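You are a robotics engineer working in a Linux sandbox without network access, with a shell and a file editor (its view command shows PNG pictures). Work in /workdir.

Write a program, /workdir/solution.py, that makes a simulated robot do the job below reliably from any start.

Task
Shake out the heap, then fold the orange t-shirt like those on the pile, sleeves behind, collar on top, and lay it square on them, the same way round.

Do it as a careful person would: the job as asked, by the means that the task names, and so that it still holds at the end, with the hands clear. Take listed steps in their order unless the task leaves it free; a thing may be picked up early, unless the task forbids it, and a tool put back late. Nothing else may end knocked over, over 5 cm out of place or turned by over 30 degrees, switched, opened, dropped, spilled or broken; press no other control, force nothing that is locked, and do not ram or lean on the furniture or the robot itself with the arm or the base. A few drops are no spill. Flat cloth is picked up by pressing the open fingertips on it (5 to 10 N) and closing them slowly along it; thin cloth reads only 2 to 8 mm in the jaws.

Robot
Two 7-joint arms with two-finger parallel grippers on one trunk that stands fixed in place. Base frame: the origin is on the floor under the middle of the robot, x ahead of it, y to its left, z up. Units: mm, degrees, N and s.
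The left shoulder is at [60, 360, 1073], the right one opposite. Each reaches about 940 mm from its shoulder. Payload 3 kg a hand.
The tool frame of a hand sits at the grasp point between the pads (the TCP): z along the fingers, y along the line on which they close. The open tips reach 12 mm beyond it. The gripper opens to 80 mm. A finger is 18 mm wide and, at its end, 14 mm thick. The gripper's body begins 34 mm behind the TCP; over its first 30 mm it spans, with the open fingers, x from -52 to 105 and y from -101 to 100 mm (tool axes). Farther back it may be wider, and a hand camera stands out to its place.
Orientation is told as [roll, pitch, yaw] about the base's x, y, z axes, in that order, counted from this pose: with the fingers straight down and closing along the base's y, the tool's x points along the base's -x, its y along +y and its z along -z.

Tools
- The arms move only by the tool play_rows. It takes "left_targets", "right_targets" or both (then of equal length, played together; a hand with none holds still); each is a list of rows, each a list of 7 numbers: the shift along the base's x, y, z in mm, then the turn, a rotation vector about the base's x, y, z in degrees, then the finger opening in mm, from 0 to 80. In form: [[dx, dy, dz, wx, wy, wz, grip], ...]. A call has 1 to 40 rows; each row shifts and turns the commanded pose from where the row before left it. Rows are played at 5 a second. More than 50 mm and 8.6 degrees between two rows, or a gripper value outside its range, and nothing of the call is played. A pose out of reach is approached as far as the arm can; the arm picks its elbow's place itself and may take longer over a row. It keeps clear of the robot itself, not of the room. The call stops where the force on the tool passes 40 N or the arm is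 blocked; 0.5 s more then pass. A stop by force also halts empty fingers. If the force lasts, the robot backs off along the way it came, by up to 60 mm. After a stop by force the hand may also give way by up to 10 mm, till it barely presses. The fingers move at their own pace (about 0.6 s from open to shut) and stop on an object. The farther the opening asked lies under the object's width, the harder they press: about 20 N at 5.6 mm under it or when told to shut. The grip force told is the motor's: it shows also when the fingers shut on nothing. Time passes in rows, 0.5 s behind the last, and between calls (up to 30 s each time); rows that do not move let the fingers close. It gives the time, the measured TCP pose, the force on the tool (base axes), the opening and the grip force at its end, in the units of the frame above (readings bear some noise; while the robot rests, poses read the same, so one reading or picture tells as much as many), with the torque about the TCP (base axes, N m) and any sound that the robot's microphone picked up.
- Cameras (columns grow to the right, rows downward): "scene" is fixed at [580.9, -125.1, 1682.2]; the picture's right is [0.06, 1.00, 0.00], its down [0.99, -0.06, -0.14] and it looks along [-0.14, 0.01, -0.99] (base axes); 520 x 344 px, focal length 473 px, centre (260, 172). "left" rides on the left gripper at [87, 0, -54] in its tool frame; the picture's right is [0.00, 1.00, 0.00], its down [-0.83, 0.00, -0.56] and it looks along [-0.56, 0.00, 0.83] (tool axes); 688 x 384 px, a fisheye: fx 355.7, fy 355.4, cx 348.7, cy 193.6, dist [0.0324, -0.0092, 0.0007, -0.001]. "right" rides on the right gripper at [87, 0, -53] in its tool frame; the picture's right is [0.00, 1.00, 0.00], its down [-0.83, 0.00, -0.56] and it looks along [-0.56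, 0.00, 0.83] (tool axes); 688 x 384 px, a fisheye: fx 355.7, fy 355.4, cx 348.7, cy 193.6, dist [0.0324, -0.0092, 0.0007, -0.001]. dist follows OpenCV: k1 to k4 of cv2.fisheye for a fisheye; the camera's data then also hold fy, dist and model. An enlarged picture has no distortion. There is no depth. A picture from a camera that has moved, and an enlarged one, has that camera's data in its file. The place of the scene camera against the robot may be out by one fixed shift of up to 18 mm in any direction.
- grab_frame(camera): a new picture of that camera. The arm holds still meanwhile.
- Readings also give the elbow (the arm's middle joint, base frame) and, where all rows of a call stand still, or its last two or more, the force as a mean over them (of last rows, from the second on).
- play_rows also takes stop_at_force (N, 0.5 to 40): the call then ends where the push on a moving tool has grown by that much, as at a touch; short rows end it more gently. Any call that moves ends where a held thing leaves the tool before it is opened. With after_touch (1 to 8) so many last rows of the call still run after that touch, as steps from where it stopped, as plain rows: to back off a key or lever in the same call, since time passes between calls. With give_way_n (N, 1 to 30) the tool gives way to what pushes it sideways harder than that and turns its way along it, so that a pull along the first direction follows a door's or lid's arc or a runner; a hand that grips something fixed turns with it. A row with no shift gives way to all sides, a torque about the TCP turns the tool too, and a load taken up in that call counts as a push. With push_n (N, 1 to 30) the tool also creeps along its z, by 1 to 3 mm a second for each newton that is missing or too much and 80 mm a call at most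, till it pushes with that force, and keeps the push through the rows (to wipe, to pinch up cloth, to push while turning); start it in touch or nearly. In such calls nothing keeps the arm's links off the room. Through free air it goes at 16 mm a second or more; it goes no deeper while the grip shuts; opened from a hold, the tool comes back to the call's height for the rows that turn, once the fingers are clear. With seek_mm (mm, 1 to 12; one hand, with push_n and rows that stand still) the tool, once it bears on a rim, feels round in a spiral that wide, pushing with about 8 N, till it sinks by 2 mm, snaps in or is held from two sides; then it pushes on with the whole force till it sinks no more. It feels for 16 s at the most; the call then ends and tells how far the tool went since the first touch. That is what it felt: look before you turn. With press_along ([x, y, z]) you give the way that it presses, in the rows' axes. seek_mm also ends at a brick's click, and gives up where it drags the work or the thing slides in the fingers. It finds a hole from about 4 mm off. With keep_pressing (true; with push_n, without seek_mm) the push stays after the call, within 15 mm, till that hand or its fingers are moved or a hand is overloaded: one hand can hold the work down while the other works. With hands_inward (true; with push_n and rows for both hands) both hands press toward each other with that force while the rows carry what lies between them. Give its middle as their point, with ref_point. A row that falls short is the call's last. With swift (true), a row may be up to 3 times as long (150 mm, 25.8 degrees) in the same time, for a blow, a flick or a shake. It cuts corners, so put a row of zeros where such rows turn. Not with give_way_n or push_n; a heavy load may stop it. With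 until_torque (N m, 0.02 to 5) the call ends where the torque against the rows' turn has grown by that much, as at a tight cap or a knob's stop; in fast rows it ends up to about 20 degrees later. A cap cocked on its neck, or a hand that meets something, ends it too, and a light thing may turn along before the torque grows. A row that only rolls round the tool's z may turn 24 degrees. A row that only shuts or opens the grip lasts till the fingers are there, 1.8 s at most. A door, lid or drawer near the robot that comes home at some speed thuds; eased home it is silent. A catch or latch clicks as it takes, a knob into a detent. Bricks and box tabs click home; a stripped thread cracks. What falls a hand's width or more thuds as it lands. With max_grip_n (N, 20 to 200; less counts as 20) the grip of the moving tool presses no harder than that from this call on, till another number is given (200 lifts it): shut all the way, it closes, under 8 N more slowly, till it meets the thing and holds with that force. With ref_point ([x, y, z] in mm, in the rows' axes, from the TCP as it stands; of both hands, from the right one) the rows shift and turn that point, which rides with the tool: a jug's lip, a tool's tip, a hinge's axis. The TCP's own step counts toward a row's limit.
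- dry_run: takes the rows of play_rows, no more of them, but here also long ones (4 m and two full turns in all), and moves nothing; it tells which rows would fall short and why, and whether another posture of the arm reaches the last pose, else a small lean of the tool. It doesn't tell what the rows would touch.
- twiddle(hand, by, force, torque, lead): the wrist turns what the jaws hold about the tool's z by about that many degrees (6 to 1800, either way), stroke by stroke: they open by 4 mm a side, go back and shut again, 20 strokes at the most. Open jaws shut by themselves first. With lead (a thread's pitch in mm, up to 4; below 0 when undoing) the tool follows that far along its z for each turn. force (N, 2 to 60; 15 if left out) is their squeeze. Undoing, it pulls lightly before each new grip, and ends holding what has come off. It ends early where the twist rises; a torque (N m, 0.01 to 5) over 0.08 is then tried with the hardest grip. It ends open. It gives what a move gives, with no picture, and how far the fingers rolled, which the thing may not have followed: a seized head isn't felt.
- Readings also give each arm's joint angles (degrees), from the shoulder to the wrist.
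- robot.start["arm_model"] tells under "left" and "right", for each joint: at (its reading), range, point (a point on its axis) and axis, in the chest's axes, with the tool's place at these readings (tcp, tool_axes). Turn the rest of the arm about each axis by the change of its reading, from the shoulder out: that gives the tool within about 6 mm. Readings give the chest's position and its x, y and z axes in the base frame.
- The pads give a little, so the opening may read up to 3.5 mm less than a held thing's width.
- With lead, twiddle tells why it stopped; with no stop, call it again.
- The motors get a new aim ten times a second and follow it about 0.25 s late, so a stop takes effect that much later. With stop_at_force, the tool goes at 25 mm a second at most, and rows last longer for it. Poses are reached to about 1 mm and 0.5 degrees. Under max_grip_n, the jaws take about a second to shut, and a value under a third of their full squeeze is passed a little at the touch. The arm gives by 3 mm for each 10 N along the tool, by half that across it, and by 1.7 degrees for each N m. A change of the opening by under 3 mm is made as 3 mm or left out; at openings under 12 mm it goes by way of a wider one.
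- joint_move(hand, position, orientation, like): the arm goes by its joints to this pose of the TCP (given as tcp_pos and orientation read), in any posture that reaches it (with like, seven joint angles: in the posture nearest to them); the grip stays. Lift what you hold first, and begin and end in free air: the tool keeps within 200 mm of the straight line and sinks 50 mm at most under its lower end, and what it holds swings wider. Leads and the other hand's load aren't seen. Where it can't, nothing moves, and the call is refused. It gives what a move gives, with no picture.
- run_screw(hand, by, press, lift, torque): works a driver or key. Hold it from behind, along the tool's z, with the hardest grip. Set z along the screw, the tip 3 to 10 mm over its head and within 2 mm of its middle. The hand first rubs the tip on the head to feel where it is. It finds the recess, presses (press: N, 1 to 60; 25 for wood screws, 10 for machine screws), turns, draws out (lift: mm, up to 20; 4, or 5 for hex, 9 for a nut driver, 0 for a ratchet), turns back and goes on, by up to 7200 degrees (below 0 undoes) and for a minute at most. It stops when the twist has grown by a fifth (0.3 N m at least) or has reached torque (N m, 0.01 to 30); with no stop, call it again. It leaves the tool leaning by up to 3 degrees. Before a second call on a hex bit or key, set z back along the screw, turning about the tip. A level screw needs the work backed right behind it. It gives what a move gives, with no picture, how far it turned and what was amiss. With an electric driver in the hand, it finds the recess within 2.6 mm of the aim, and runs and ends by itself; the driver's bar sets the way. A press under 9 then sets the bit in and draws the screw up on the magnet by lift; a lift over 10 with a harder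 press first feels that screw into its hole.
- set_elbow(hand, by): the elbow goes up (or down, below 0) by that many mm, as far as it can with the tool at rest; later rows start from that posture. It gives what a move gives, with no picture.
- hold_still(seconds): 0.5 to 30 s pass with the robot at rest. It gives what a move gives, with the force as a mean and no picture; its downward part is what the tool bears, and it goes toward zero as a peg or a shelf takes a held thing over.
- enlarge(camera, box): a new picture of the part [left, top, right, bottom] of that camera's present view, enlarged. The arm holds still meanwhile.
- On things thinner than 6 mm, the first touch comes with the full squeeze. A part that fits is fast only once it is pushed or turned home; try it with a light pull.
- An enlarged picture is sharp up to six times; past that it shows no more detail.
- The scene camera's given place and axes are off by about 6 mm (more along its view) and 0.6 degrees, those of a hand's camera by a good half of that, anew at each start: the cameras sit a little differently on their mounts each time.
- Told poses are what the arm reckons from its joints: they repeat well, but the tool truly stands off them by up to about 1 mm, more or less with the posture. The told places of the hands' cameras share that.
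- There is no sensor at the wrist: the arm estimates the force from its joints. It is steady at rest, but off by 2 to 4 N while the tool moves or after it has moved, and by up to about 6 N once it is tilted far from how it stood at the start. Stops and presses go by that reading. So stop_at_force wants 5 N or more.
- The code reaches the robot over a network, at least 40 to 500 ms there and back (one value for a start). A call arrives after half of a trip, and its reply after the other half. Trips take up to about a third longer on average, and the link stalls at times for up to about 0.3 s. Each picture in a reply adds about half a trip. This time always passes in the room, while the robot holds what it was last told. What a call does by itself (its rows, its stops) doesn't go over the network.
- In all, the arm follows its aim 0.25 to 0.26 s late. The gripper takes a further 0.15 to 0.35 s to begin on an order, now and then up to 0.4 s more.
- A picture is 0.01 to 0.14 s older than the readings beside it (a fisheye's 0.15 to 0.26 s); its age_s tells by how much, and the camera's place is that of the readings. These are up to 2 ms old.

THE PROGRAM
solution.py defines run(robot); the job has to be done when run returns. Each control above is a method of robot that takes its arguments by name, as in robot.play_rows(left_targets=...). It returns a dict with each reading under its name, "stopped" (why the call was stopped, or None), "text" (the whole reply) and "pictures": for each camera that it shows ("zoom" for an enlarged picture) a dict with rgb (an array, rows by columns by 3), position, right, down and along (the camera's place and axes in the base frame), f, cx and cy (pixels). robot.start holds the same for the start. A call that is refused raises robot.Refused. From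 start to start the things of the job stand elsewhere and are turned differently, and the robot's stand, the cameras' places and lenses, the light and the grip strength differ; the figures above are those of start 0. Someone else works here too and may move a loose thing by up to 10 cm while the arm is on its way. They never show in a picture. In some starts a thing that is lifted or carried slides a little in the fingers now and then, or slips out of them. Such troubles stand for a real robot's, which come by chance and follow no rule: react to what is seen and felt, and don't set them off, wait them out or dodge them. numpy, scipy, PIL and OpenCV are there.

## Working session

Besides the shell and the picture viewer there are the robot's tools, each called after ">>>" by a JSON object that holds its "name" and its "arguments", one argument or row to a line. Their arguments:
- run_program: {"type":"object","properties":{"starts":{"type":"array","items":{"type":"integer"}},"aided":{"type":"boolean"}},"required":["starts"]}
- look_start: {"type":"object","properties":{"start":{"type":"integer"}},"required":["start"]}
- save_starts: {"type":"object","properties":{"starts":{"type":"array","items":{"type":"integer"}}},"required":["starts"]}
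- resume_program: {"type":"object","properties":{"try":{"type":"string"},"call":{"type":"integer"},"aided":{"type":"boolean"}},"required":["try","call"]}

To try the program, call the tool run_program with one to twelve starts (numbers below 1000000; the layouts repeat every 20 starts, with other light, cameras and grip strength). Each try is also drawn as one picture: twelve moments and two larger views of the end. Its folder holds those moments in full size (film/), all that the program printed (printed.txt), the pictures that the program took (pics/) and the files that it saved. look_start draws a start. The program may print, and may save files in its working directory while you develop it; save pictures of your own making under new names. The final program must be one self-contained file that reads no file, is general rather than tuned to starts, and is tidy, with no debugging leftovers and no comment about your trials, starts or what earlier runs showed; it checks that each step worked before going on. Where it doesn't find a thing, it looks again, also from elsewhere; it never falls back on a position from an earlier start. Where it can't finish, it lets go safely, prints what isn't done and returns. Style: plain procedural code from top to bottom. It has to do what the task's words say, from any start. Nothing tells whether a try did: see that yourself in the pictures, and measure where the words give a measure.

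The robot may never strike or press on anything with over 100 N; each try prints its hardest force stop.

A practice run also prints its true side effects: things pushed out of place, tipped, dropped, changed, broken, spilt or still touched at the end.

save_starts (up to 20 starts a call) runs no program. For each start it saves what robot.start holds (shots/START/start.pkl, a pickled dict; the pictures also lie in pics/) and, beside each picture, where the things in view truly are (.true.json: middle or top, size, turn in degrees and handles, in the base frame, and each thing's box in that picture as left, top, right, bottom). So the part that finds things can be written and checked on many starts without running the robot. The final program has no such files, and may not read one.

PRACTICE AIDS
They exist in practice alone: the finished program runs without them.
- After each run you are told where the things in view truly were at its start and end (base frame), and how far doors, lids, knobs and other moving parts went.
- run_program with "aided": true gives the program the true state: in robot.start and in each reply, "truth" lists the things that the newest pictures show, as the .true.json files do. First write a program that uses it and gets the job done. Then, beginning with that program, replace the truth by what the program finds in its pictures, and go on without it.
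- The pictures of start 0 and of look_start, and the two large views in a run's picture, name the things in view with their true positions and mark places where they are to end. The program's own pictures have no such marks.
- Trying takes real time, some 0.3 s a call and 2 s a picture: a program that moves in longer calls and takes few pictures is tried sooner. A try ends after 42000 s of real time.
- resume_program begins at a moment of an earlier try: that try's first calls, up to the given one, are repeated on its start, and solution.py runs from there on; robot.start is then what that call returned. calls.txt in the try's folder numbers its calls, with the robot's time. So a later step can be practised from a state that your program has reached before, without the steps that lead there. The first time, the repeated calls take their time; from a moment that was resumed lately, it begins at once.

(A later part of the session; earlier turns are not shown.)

View /workdir/pics/m.png

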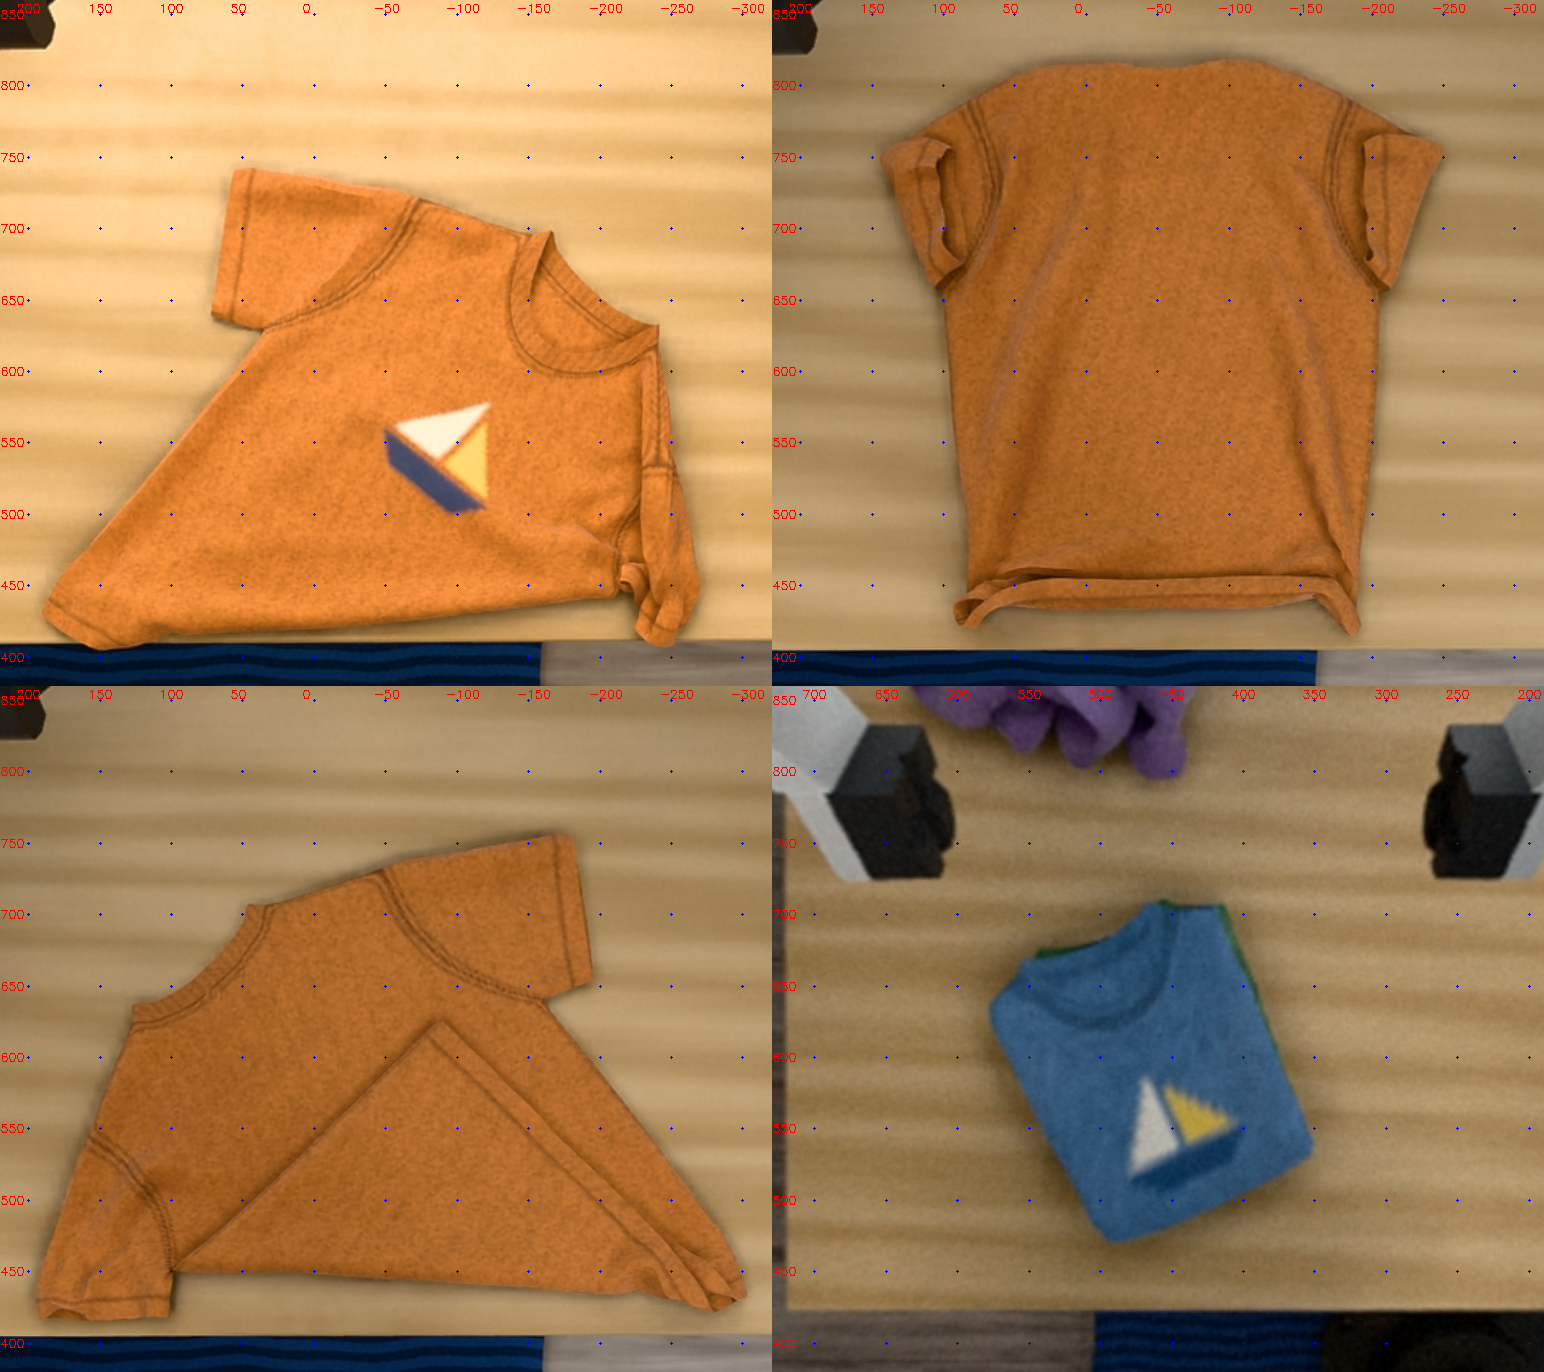

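View /workdir/pics/m2.png

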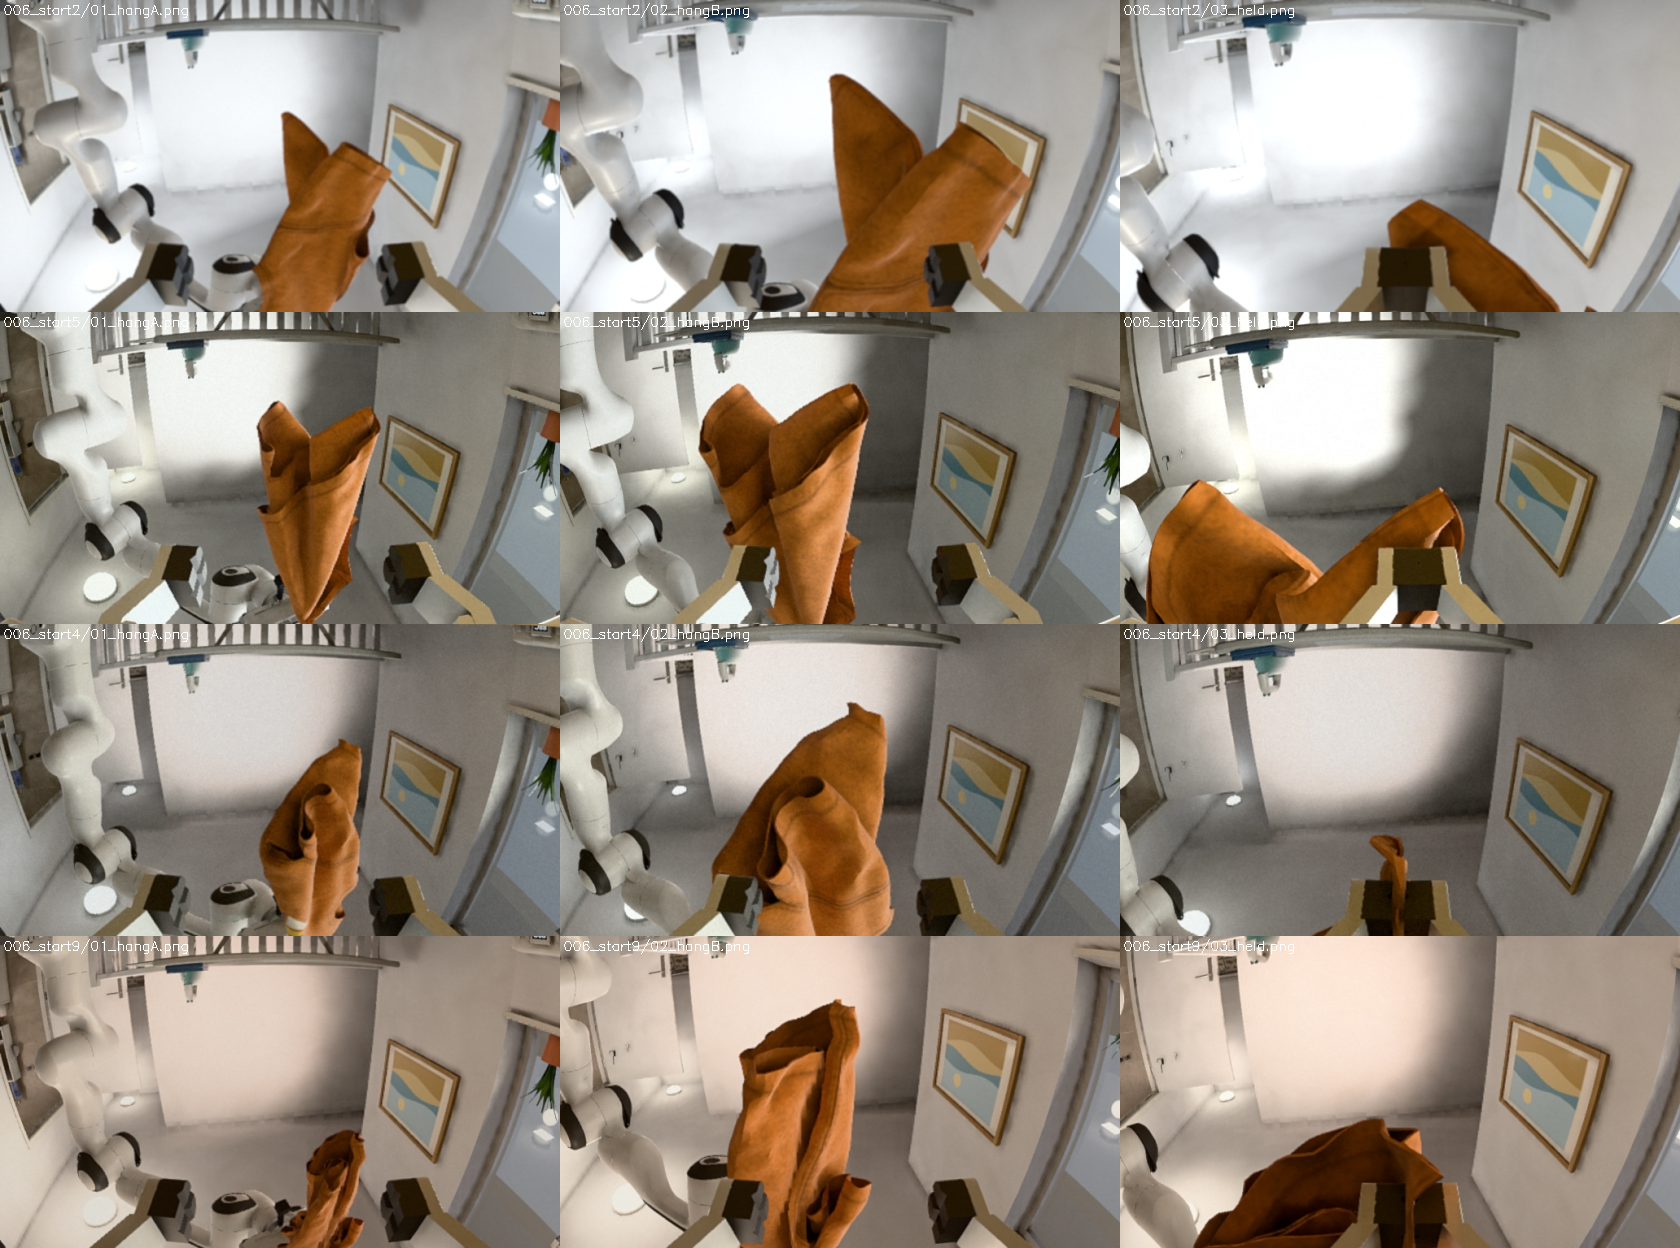

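```bash
cd /workdir; ls; ls dev runs; cat dev/lib0.py; cat dev/e3.py; cat dev/geo.py
```

```text
dev
pics
runs
shots
solution.py
start0
dev:
e1.py
e2.py
e3.py
e3g.py
geo.py
lib0.py
log.py
mont.py

runs:
002_start1
003_start0
004_start0
004_start1
004_start4
004_start5
005_start1
006_start0
006_start1
006_start11
006_start12
006_start2
006_start3
006_start4
006_start5
006_start6
006_start7
006_start8
006_start9
import time, pickle
import numpy as np
import cv2
from scipy.spatial.transform import Rotation as Rot, Slerp

R0 = np.diag([-1.0, 1.0, -1.0])
S = {}

def ori(roll=0, pitch=0, yaw=0):
    return Rot.from_euler('xyz', [roll, pitch, yaw], degrees=True).as_matrix() @ R0

def take(r):
    S['last'] = r
    for h in ('left', 'right'):
        if h + '_tcp_pos' in r:
            S[h] = (np.array(r[h + '_tcp_pos'], float), ori(*r[h + '_orientation']))
    return r

def begin(robot):
    S['robot'] = robot
    take(robot.start)
    S['grip'] = {h: (80.0 if robot.start[h + '_finger_gap'] > 70 else (0.0 if robot.start[h + '_finger_gap'] < 12 else robot.start[h + '_finger_gap'])) for h in ('left', 'right')}
    S['t0'] = time.time()
    S['n'] = 0

def brief(tag, r):
    t = [x for x in r.get('truth', []) if x['name'].startswith('small')]
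    print('[%5.0fs real, clock %.1f] %s stopped=%s pics=%s' % (time.time() - S['t0'], r.get('clock', -1), tag, r['stopped'], list(r.get('pictures', {}))))
    for h in ('left', 'right'):
        if h + '_tcp_pos' in r:
            print('     ', h, r[h + '_tcp_pos'], r[h + '_orientation'], 'F', r[h + '_wrist_force'], 'gap', r[h + '_finger_gap'], r[h + '_grip_force'], 'J', r.get(h + '_joint angles'))
    if t:
        print('      truth', {k: t[0].get(k) for k in ('own_corners', 'neck', 'lies_open', 'top_z')})

def path(left=None, right=None, step=45.0, turn=8.0, tag='', **kw):
    """left/right: lists of (pos, R, grip) with None for unchanged."""
    ways = {h: w for h, w in (('left', left), ('right', right)) if w}
    rows = {h: [] for h in ways}
    cur = {h: S[h] for h in ways}
    grip = dict(S['grip'])
    for k in range(max(len(w) for w in ways.values())):
        seg = {}
        n = 1
        for h, w in ways.items():
            p, R, g = (list(w[k]) + [None] * 3)[:3] if k < len(w) else (None, None, None)
            p = cur[h][0] if p is None else np.array(p, float)
            R = cur[h][1] if R is None else R
            d = p - cur[h][0]
            rv = Rot.from_matrix(R @ cur[h][1].T).as_rotvec(degrees=True)
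            n = max(n, int(np.ceil(np.linalg.norm(d) / step)), int(np.ceil(np.linalg.norm(rv) / turn)))
            seg[h] = (d, rv)
            cur[h] = (p, R)
            if g is not None:
                grip[h] = g
        for h in ways:
            rows[h] += [list(map(float, [*(seg[h][0] / n), *(seg[h][1] / n), grip[h]]))] * n
    S['grip'] = grip
    return play(rows, tag, **kw)

def play(rows, tag='', **kw):
    n = len(next(iter(rows.values())))
    for i in range(0, n, 40):
        r = take(S['robot'].play_rows(**{h + '_targets': v[i:i + 40] for h, v in rows.items()}, **kw))
        brief('%s (%d rows)' % (tag, n), r)
        if r['stopped']:
            break
    for h in rows:
        S['grip'][h] = rows[h][-1][6]
    return r

def snap(cam, name, box=None):
    r = S['robot'].enlarge(camera=cam, box=box) if box else S['robot'].grab_frame(camera=cam)
    p = r['pictures']['zoom' if box else cam]
    S['n'] += 1
    pickle.dump((p, r.get('truth')), open('%02d_%s.pkl' % (S['n'], name), 'wb'))
    cv2.imwrite('%02d_%s.png' % (S['n'], name), p['rgb'][..., ::-1])
    print('[%5.0fs real] snap %s %s' % (time.time() - S['t0'], name, p['rgb'].shape))
    return p

TABLE = 738.0
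SIDE = {'left': 1.0, 'right': -1.0}
OTHER = {'left': 'right', 'right': 'left'}

def truth():
    for x in S['last'].get('truth', []):
        if x['name'].startswith('small'):
            S['truth'] = x
    t = S['truth']
    return np.array(t['own_corners'] + [t['neck'], t['centre']], float)

def wrap(a, mid=0.0):
    return (a - mid + 90) % 180 - 90 + mid

def pinch(h, p, yaw, gap=50, force=7, n=6):
    R = ori(0, 0, yaw)
    path(**{h: [([p[0], p[1], 850], R, gap), ([p[0], p[1], TABLE + 24], R, gap)]}, tag='to pinch')
    rows = [[0, 0, 0, 0, 0, 0, gap]] + [[0, 0, 0, 0, 0, 0, float(g)] for g in np.linspace(gap, 0, n + 1)[1:]] + [[0] * 7] * 2
    r = play({h: rows}, 'pinch', push_n=force)
    print(r['text'][:300])
    return r

STARTS = {0: [627, 122, 1006], 1: [618, 158, 1015], 2: [581, 116, 1105], 3: [679, 44, 1062], 4: [407, 55, 1051], 5: [478, 78, 1003], 6: [664, 152, 1054], 7: [561, 141, 1084], 8: [522, 151, 1047], 9: [581, 108, 1013], 10: [534, 130, 1033], 11: [478, 81, 1011], 12: [526, 98, 1112], 13: [678, 135, 1110], 14: [629, 152, 1067], 15: [407, 56, 1072], 16: [536, 118, 1042], 17: [596, 154, 1105], 18: [630, 117, 1096], 19: [538, 139, 1008]}

def layout(robot):
    p = np.array(robot.start['left_tcp_pos'])
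    return min(STARTS, key=lambda k: np.linalg.norm(p - STARTS[k]))

YC = -50.0

def pinch2(pts, yaws, mode, gap=44):
    w = {}
    for h in pts:
        far = np.hypot(pts[h][0] - 60, pts[h][1] - SIDE[h] * 360)
        R = ori(0, 0, yaws[h])
        if far > 750:
            az = np.degrees(np.arctan2(pts[h][1] - SIDE[h] * 360, pts[h][0] - 60))
            R = ori(0, -min(35, (far - 750) * 0.35 + 5), az)
        w[h] = [([*pts[h], 850], R, gap), ([*pts[h], TABLE + 24], R, gap)]
    path(**w, tag='to pinch')
    shut = [[0, 0, 0, 0, 0, 0, float(g)] for g in np.linspace(gap, 0, 6)[1:]] + [[0] * 7] * 2
    if mode == 'push':
        return play({h: [[0, 0, 0, 0, 0, 0, gap]] + shut for h in pts}, 'pinch push', push_n=7)
    r = play({h: [[0, 0, TABLE + 16 - S[h][0][2], 0, 0, 0, gap]] for h in pts}, 'press')
    return play({h: shut for h in pts}, 'pinch pos')

def hang_pose(h):
    return [560, -30, 1450], ori(0, -75, -SIDE[h] * 70)

def watch_pose(o):
    return [470, -30 + SIDE[o] * 280, 990], ori(0, -80, -SIDE[o] * 80), 70

def catch(h):
    o = OTHER[h]
    s = SIDE[o]
    play({h: [[0, 0, -70, 0, 0, 0, 0], [0, 0, 70, 0, 0, 0, 0]] * 2 + [[0] * 7] * 6}, 'shake', swift=True)
    snap(o, 'hangA')
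    T = truth()
    k = int(np.argmin(T[:4, 2]))
    R = ori(0, -80, -s * 80)
    path(**{o: [(T[k] + [0, 0, 20] - 160 * R[:, 2], R, 60)]}, tag='pre')
    snap(o, 'hangB')
    T = truth()
    path(**{o: [(T[k] + [0, 0, 22] + 2 * R[:, 2], R, 60)]}, tag='in', step=35)
    play({o: [[0] * 7]}, 'shut')
    snap(o, 'held')
    W = np.linalg.norm(S[h][0] - S[o][0])
    print('caught', k, W)
    return k, W

def both(x, W, z, pitch=0, g=None):
    return {h: ([x, YC + SIDE[h] * W / 2, z], ori(0, pitch, 0), g) for h in SIDE}

def go(*ws, **kw):
    return path(left=[w['left'] for w in ws], right=[w['right'] for w in ws], **kw)

def lay(W, hang, mode):
    top = TABLE + hang + 15
    go(both(600, W, top + 60, -10), tag='spread')
    snap('scene', 'spread')
    rows = [[50, 0, 40, 0, 0, 0, 0], [-50, 0, -40, 0, 0, 0, 0]] * 2 + [[0] * 7]
    play({h: rows for h in SIDE}, 'shake', swift=True)
    if mode == 'toward':
        go(both(830, W, top, -30), both(450, W, 790, 0), both(435, W - 10, 768, 0), tag='lay toward', step=50)
    elif mode == 'away':
        go(both(430, W, top, 0), both(800, W, 790, -25), both(815, W - 10, 768, -25), tag='lay away', step=50)
    else:
        go(both(500, W, top + 30, -10), both(500, W, top + 30, -10), tag='back')
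        dz = 790 - top - 30
        rows = [[140, 0, 0, 0, 0, 0, 0], [140, 0, 0, 0, 0, 0, 0], [0] * 7] + [[-100, 0, dz / 3 * f, 0, 0, 0, 0] for f in (1.0, 1.0, 0.7)] + [[-30, 0, dz * 0.1, 0, 0, 0, 0], [-15, 0, -22, 0, 0, 0, 0]]
        rows = [r if np.linalg.norm(r[:3]) < 149 else [*(np.array(r[:3]) * 149 / np.linalg.norm(r[:3])), 0, 0, 0, 0] for r in rows]
        play({h: [list(map(float, r)) for r in rows] for h in SIDE}, 'fling', swift=True)
        go(both(435, W - 10, 768, 0), tag='settle')
    play({h: [[0, 0, 0, 0, 0, 0, 45]] for h in SIDE}, 'let go')
    path(left=[(S['left'][0] + [0, 0, 90], None), ([560, 250, 1200], ori(-25, 10, 0), 80)], right=[(S['right'][0] + [0, 0, 90], None), ([520, -80, 1290], ori(0, 20, 0), 80)], tag='look', step=50)
    snap('right', 'top')
    snap('right', 'topzoom', [170, 30, 530, 300])
    snap('left', 'top')

def run(robot):
    begin(robot)
    v = layout(robot)
    mode = ('toward', 'away', 'fling')[v % 3]
    pmode = ('push', 'pos')[v % 2]
    print('variant', v, mode, pmode)
    T = truth()
    h = 'right'
    o = 'left'
    path(left=[watch_pose('left')], tag='side')
    if v >= 8:
        path(right=[([*T[5, :2], 900], ori(), 50), ([*T[5, :2], 815], ori(), 50)], tag='to top')
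        play({h: [[0] * 7]}, 'shut')
    else:
        d = T[5, :2] - T[2, :2]; d /= np.linalg.norm(d)
        pinch2({h: T[2, :2] + 18 * d}, {h: wrap(np.degrees(np.arctan2(d[1], d[0])), 10)}, 'push')
    path(right=[(S[h][0] + [0, 0, 120], None), hang_pose(h)], tag='lift', step=50)
    k, W = catch(h)
    if v >= 8:
        play({h: [[0, 0, 0, 0, 0, 0, 70]]}, 'let go')
        path(right=[(S[h][0] + [-40, -200, 0], None), ([520, -330, 1200], ori(0, -80, 75)), watch_pose('right')], left=[(S['left'][0] + [0, 0, 30], None), ([560, -30, 1230], ori(0, -80, -75)), hang_pose('left')], tag='swap', step=50)
        k, W = catch('left')
        h, o = o, h
    path(**{h: [([580, YC + SIDE[h] * W * 0.36, 1180 + W * 0.3], ori(0, -55, -SIDE[h] * 50))], o: [([580, YC + SIDE[o] * W * 0.36, 1180 - W * 0.3], ori(0, -55, -SIDE[o] * 50))]}, tag='half')
    lay(W, 300, mode)
    for it in range(2):
        T = truth()
        ends = [int(np.argmin(np.linalg.norm(T[:4, :2] - [435 if mode != 'away' else 815, YC + s * W / 2], axis=1))) for s in (1, -1)]
        print('ends', ends)
        if sorted(ends) == [0, 1]:
            break
        pair = [0, 1] if sorted(ends) == [2, 3] else [2, 3]
        pair.sort(key=lambda k: -T[k, 1])
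        pts, yaws = {}, {}
        for hh, k in zip(('left', 'right'), pair):
            d = T[5, :2] - T[k, :2]; d /= np.linalg.norm(d)
            pts[hh] = T[k, :2] + 24 * d
            e = T[pair[0], :2] - T[pair[1], :2]
            yaws[hh] = wrap(np.degrees(np.arctan2(e[1], e[0])) - 90 + (90 if v % 4 < 2 else 0), -SIDE[hh] * 60 if v % 4 < 2 else 0)
        path(left=[([pts['left'][0] * 0.5 + 280, max(pts['left'][1], 120), 1000], ori(0, 0, yaws['left'] / 2))], right=[([pts['right'][0] * 0.5 + 280, min(pts['right'][1], -220), 1000], ori(0, 0, yaws['right'] / 2))], tag='via', step=50)
        pinch2(pts, yaws, pmode)
        path(**{hh: [(S[hh][0] + [0, 0, 100], None)] for hh in SIDE}, tag='up')
        snap('right', 'held')
        W = 255 if pair[0] < 2 else 440
        lay(W, 390 if pair[0] < 2 else 310, mode)
import numpy as np, cv2, pickle, json
from scipy.spatial.transform import Rotation as Rot
R0=np.diag([-1.,1,-1])
def ori(roll=0,pitch=0,yaw=0): return Rot.from_euler('xyz',[roll,pitch,yaw],degrees=True).as_matrix()@R0
def project(p,P):
    d=np.asarray(P,float)-np.asarray(p['position'])
    x,y,z=d@np.asarray(p['right']),d@np.asarray(p['down']),d@np.asarray(p['along'])
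    if p.get('model')=='fisheye':
        r=np.hypot(x,y)+1e-9; t=np.arctan2(r,z); k=p['dist']
        s=t*(1+k[0]*t**2+k[1]*t**4+k[2]*t**6+k[3]*t**8)/r
        s=np.where(t<1.3,s,1e3)
    else: s=1/np.maximum(z,1e-6)
    return np.stack([p['cx']+p['f']*x*s,p['cy']+p.get('fy',p['f'])*y*s],-1)
def ortho(p,z=741,x0=200,x1=1200,y0=-700,y1=900,res=1.0):
    # picture: up = +x, left = +y
    xs=np.arange(x1,x0,-res); ys=np.arange(y1,y0,-res)
    X,Y=np.meshgrid(xs,ys,indexing='ij')
    uv=project(p,np.stack([X,Y,np.full_like(X,z)],-1)).astype(np.float32)
    return cv2.remap(p['rgb'],uv[...,0],uv[...,1],cv2.INTER_LINEAR)
def load(f):
    p=json.load(open(f[:-4]+'.json')); p['rgb']=cv2.imread(f)[...,::-1].copy(); return p
_s=pickle.load(open('/workdir/shots/0/start.pkl','rb')); AM=_s['arm_model']; CH=np.array([0,0,1073.])
def fk(h,q,full=False):
    m=AM[h]; R=np.eye(3); t=np.zeros(3); pts=[];axs=[]
    for i in range(7):
        a=R@np.array(m['axis'][i]); a/=np.linalg.norm(a); p=R@np.array(m['point'][i])+t
        pts.append(p+CH);axs.append(a)
        Q=Rot.from_rotvec(a*np.radians(q[i]-m['at'][i])).as_matrix()
        R=Q@R; t=Q@(t-p)+p
    P=R@np.array(m['tcp'])+t+CH; T=R@np.array(m['tool_axes']).T
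    return (P,T,np.array(pts),np.array(axs)) if full else (P,T)
def ik(h,P,T,q=None,it=60):
    m=AM[h]; q=np.array(m['at'] if q is None else q,float); lo,hi=np.array(m['range']).T
    for _ in range(it):
        p,t,pts,axs=fk(h,q,True)
        e=np.r_[(P-p)/300,Rot.from_matrix(T@t.T).as_rotvec()]
        if np.linalg.norm(e)<1e-3: break
        J=np.vstack([np.cross(axs,p-pts).T/300,axs.T])
        w=np.ones(7)
        for _ in range(2):
            Jw=J*w; dq=np.degrees(w*(Jw.T@np.linalg.solve(Jw@Jw.T+1e-3*np.eye(6),e)))
            w=np.where(((q>=hi-1)&(dq>0))|((q<=lo+1)&(dq<0)),0,w)
        dq*=min(1,15/np.abs(dq).max())
        q=np.clip(q+dq,lo+1,hi-1)
    return q,np.linalg.norm(e[:3])*300,np.degrees(np.linalg.norm(e[3:]))
```

View /workdir/start0/pics/000_scene.png

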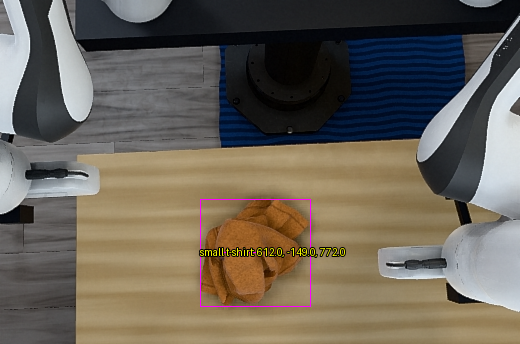

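```bash
cd /workdir; ls runs/006_start3 runs/006_start0; cat dev/mont.py dev/log.py; python3 dev/mont.py /tmp/m.png 4 480 runs/006_start{0,1,3,4,6,7,8,9,11,12}/*topzoom.png; ls runs/006_start{0,1,3,4,6,7,8,9,11,12}/*topzoom.png; cat shots/0/pics/000_left.true.json
```

```text
runs/006_start0:
01_hangA.pkl
01_hangA.png
02_hangB.pkl
02_hangB.png
03_held.pkl
03_held.png
04_spread.pkl
04_spread.png
05_top.pkl
05_top.png
06_topzoom.pkl
06_topzoom.png
07_top.pkl
07_top.png
08_held.pkl
08_held.png
09_spread.pkl
09_spread.png
10_top.pkl
10_top.png
11_topzoom.pkl
11_topzoom.png
12_top.pkl
12_top.png
13_held.pkl
13_held.png
14_spread.pkl
14_spread.png
15_top.pkl
15_top.png
16_topzoom.pkl
16_topzoom.png
17_top.pkl
17_top.png
calls.txt
film
film.png
pics
printed.txt
solution.py

runs/006_start3:
01_hangA.pkl
01_hangA.png
02_hangB.pkl
02_hangB.png
03_held.pkl
03_held.png
04_spread.pkl
04_spread.png
05_top.pkl
05_top.png
06_topzoom.pkl
06_topzoom.png
07_top.pkl
07_top.png
08_held.pkl
08_held.png
09_spread.pkl
09_spread.png
10_top.pkl
10_top.png
11_topzoom.pkl
11_topzoom.png
12_top.pkl
12_top.png
13_held.pkl
13_held.png
14_spread.pkl
14_spread.png
15_top.pkl
15_top.png
16_topzoom.pkl
16_topzoom.png
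17_top.pkl
17_top.png
calls.txt
film
film.png
pics
printed.txt
solution.py
import sys,cv2,numpy as np,os
def mont(files,out,cols=3,w=688,label=True):
    ims=[]
    for f in files:
        im=cv2.imread(f) if isinstance(f,str) else f
        im=cv2.resize(im,(w,int(im.shape[0]*w/im.shape[1])),interpolation=cv2.INTER_AREA)
        if label and isinstance(f,str): cv2.putText(im,'/'.join(f.split('/')[-2:]),(3,14),0,0.45,(255,255,255),1)
        ims.append(im)
    rows=[]
    for i in range(0,len(ims),cols):
        r=ims[i:i+cols]; h=max(x.shape[0] for x in r)
        R=np.zeros((h,w*cols,3),np.uint8)
        for j,x in enumerate(r): R[:x.shape[0],j*w:(j+1)*w]=x
        rows.append(R)
    cv2.imwrite(out,np.vstack(rows))
if __name__=='__main__':
    mont(sys.argv[4:],sys.argv[1],int(sys.argv[2]),int(sys.argv[3]))
import sys,re
for l in open(sys.argv[1]+'/printed.txt'):
    if re.match(r'(clock|left_|right_|chest|left j|right j)',l): continue
    l=l.rstrip().replace('.0,',',').replace('.0]',']').replace(' pics=[]','').replace(' stopped=None','').replace("'",'').replace(', ',',')
    if len(sys.argv)<3: l=re.sub(r' J \[.*','',l)
    print(l.strip()[:260])
runs/006_start0/06_topzoom.png
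runs/006_start0/11_topzoom.png
runs/006_start0/16_topzoom.png
runs/006_start1/06_topzoom.png
runs/006_start1/11_topzoom.png
runs/006_start1/16_topzoom.png
runs/006_start11/09_topzoom.png
runs/006_start11/14_topzoom.png
runs/006_start11/19_topzoom.png
runs/006_start12/09_topzoom.png
runs/006_start12/14_topzoom.png
runs/006_start12/19_topzoom.png
runs/006_start3/06_topzoom.png
runs/006_start3/11_topzoom.png
runs/006_start3/16_topzoom.png
runs/006_start4/06_topzoom.png
runs/006_start4/11_topzoom.png
runs/006_start4/16_topzoom.png
runs/006_start6/06_topzoom.png
runs/006_start6/11_topzoom.png
runs/006_start6/16_topzoom.png
runs/006_start7/06_topzoom.png
runs/006_start7/11_topzoom.png
runs/006_start7/16_topzoom.png
runs/006_start8/09_topzoom.png
runs/006_start8/14_topzoom.png
runs/006_start8/19_topzoom.png
runs/006_start9/09_topzoom.png
runs/006_start9/14_topzoom.png
runs/006_start9/19_topzoom.png
{"time_s": 0.0, "things": [{"name": "small t-shirt", "centre": [612.0, -149.0, 772.0], "corners": [[713.0, -200.0, 744.0], [564.0, -32.0, 748.0], [514.0, -105.0, 742.0], [683.0, -249.0, 744.0]], "top_z": 851.0, "own_corners": [[691.0, -145.0, 741.0], [619.0, -154.0, 741.0], [563.0, -51.0, 741.0], [667.0, -226.0, 741.0]], "lies_open": 0.2, "neck": [528.0, -127.0, 745.0], "box": [-3, -34, 199, 174]}, {"name": "folded t-shirt", "centre": [594.0, 464.0, 771.0], "size": [189.0, 229.0, 21.0], "yaw": -66.0, "tilt": 0, "foot_top_z": [761.0, 782.0], "box": [560, -77, 742, 181]}, {"name": "folded t-shirt", "centre": [606.0, 460.0, 750.0], "size": [189.0, 229.0, 21.0], "yaw": -69.0, "tilt": 0, "foot_top_z": [738.0, 762.0], "box": [560, -36, 666, 174]}]}
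```

View /tmp/m.png

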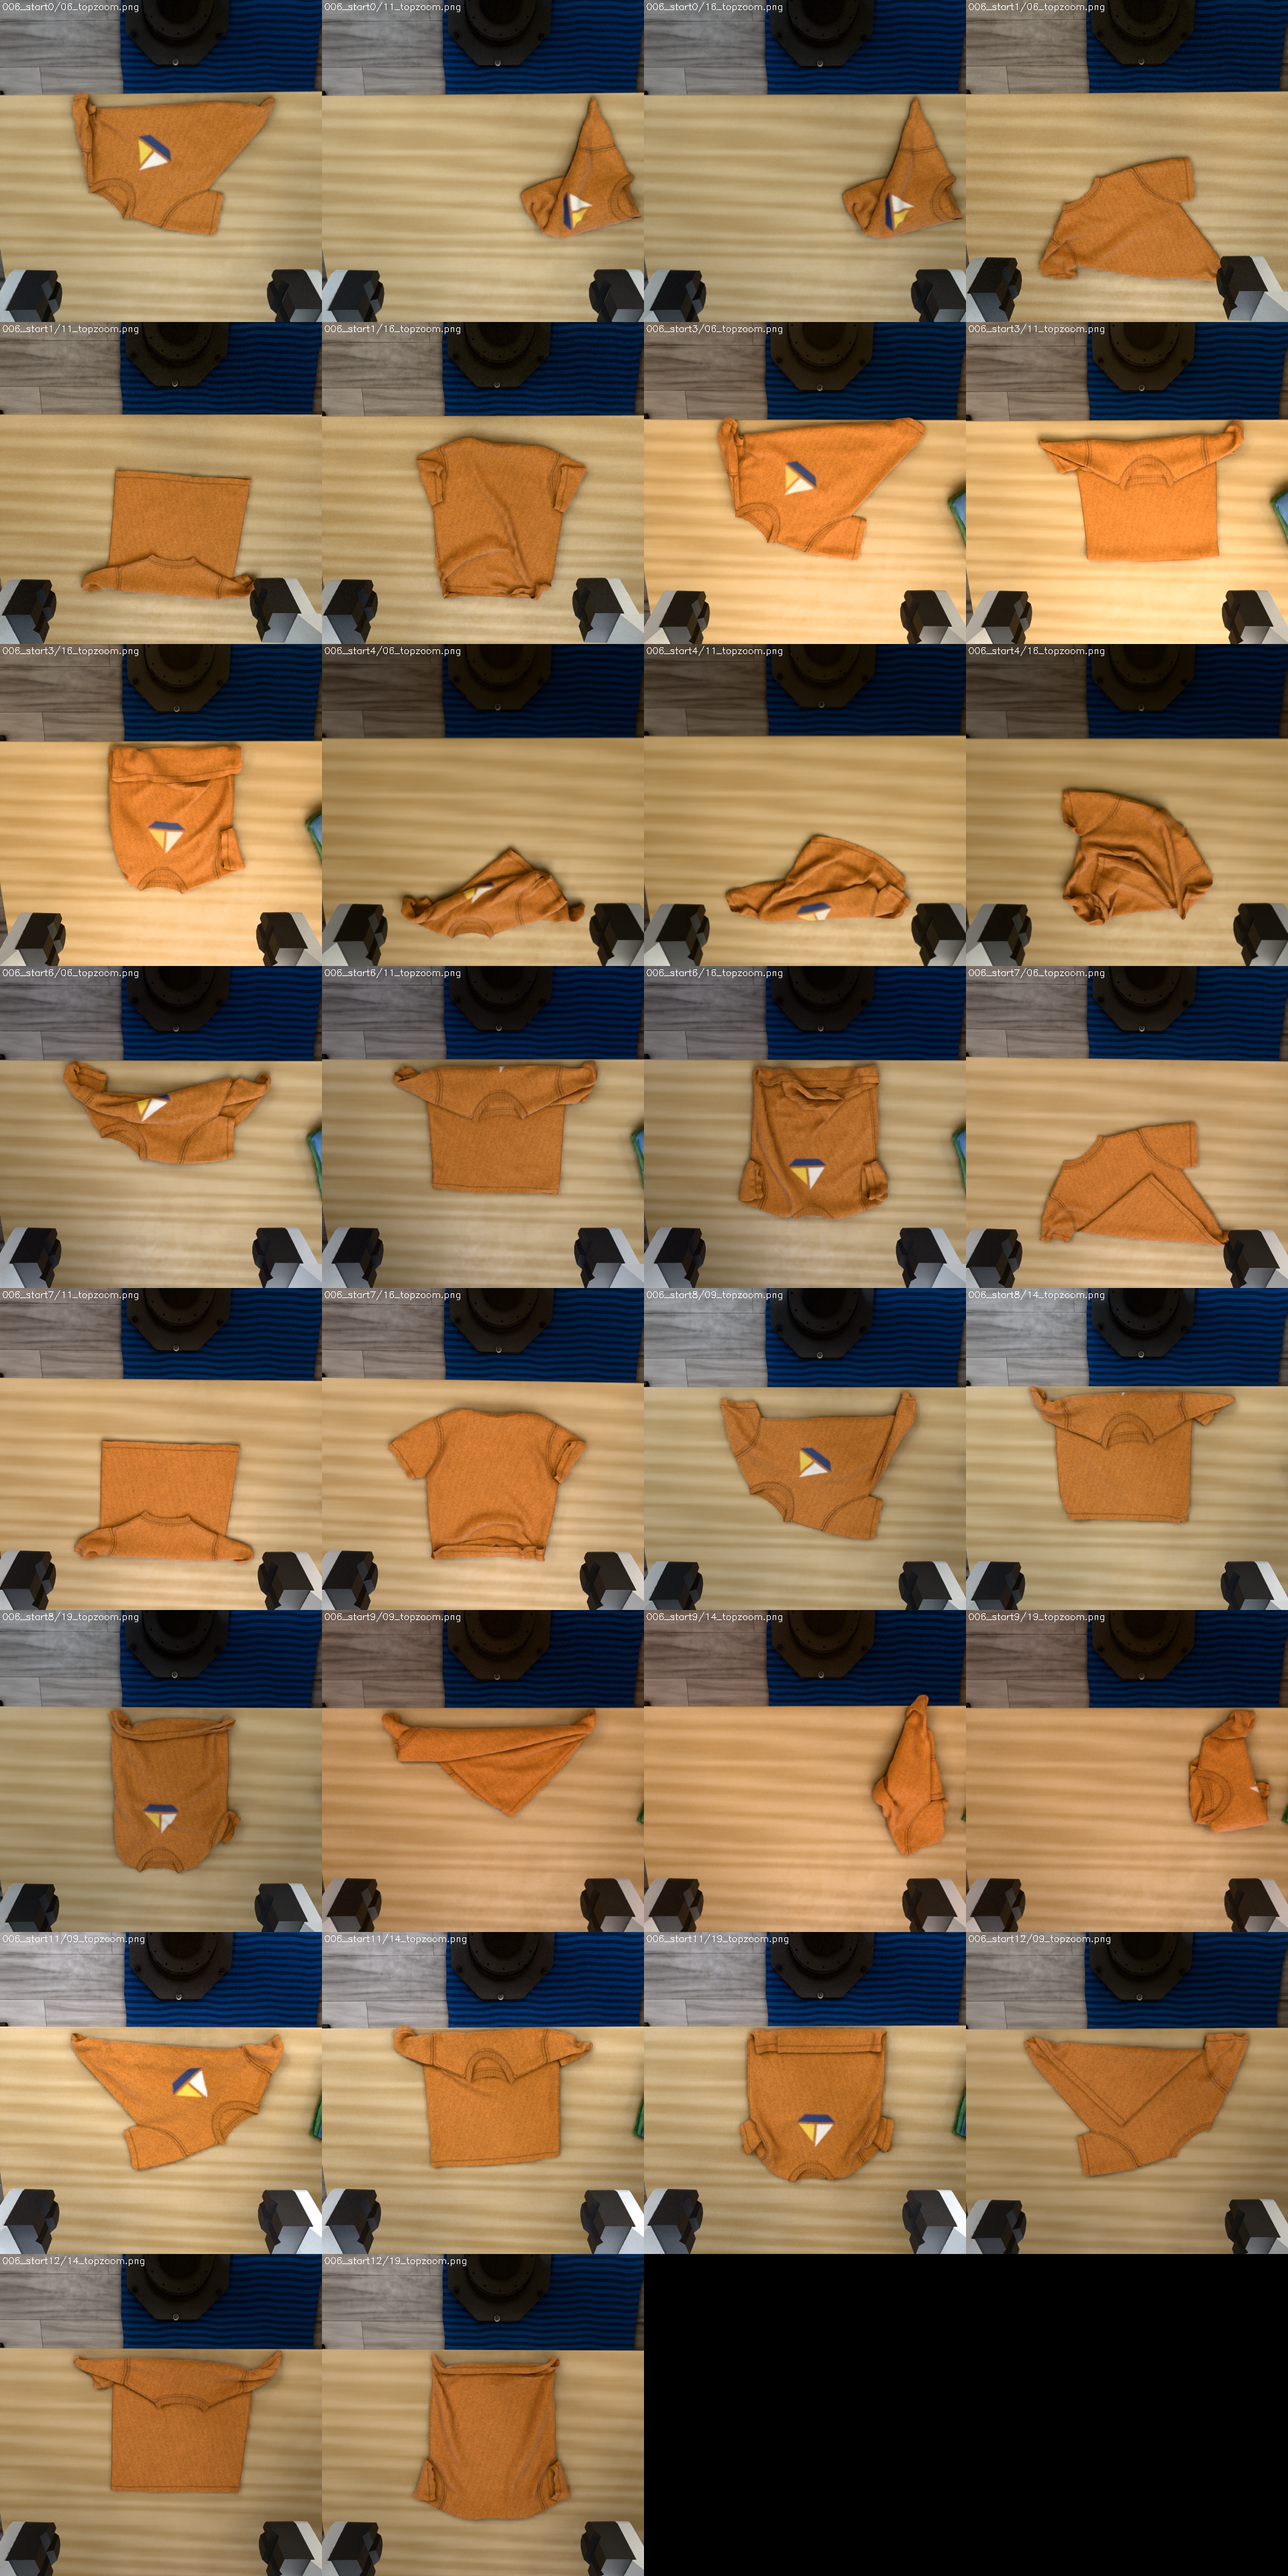

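```bash
cd /workdir; cat runs/006_start0/calls.txt | cut -c1-150 | head -40; cat > solution.py <<'E'
import time
def run(robot):
    print('t0', time.time() % 10000)
    robot.hold_still(seconds=15)
    print('t1', time.time() % 10000)
E
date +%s | cut -c7-
```

```text
1 3.5 s play_rows
2 6.8 s play_rows
3 15.1 s play_rows
4 20.2 s play_rows
5 23.1 s play_rows
6 23.4 s grab_frame
7 25.0 s play_rows
8 25.3 s grab_frame
9 27.5 s play_rows
10 29.3 s play_rows
11 29.6 s grab_frame
12 32.3 s play_rows
13 35.0 s play_rows
14 35.3 s grab_frame
15 37.4 s play_rows
16 41.4 s play_rows
17 44.3 s play_rows
18 47.6 s play_rows
19 47.9 s grab_frame
20 48.4 s enlarge
21 48.9 s grab_frame
22 52.0 s play_rows
23 55.2 s play_rows
24 63.2 s play_rows
25 64.8 s play_rows
26 65.1 s grab_frame
27 69.7 s play_rows
28 70.0 s grab_frame
29 72.2 s play_rows
30 76.1 s play_rows
31 77.8 s play_rows
32 81.2 s play_rows
33 81.5 s grab_frame
34 82.0 s enlarge
35 82.5 s grab_frame
36 85.6 s play_rows
37 89.6 s play_rows
38 92.5 s play_rows
39 94.5 s play_rows
40 94.8 s grab_frame
8383
```

>>> {"name": "resume_program", "arguments": {
  "try": "006_start0",
  "call": 1,
  "aided": true
}}

```text
start 0: the program ran to its end; ended at 19 s after 1 calls; force stops 0; side effects: none; picture: runs/007_start0/film.png
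truly, at the start (base frame, mm): small t-shirt middle [612.0, -149.0, 772.0], its own corners (two of the hem, then the upper outer ends) [[691.0, -145.0, 741.0], [619.0, -154.0, 741.0], [563.0, -51.0, 741.0], [667.0, -226.0, 741.0]], the middle of its top edge [528.0, -127.0, 745.0], 20% lying open; folded t-shirt middle [594.0, 464.0, 771.0], turned -66.0 degrees; folded t-shirt middle [606.0, 460.0, 750.0], turned -69.0 degrees
truly, at the end (base frame, mm): small t-shirt middle [612.0, -149.0, 772.0], its own corners (two of the hem, then the upper outer ends) [[691.0, -145.0, 741.0], [619.0, -154.0, 741.0], [563.0, -51.0, 741.0], [667.0, -226.0, 741.0]], the middle of its top edge [528.0, -127.0, 745.0], 20% lying open; folded t-shirt middle [594.0, 464.0, 771.0], turned -66.0 degrees; folded t-shirt middle [606.0, 460.0, 750.0], turned -69.0 degrees
t0 8462.679827213287
t1 8484.789698839188
```

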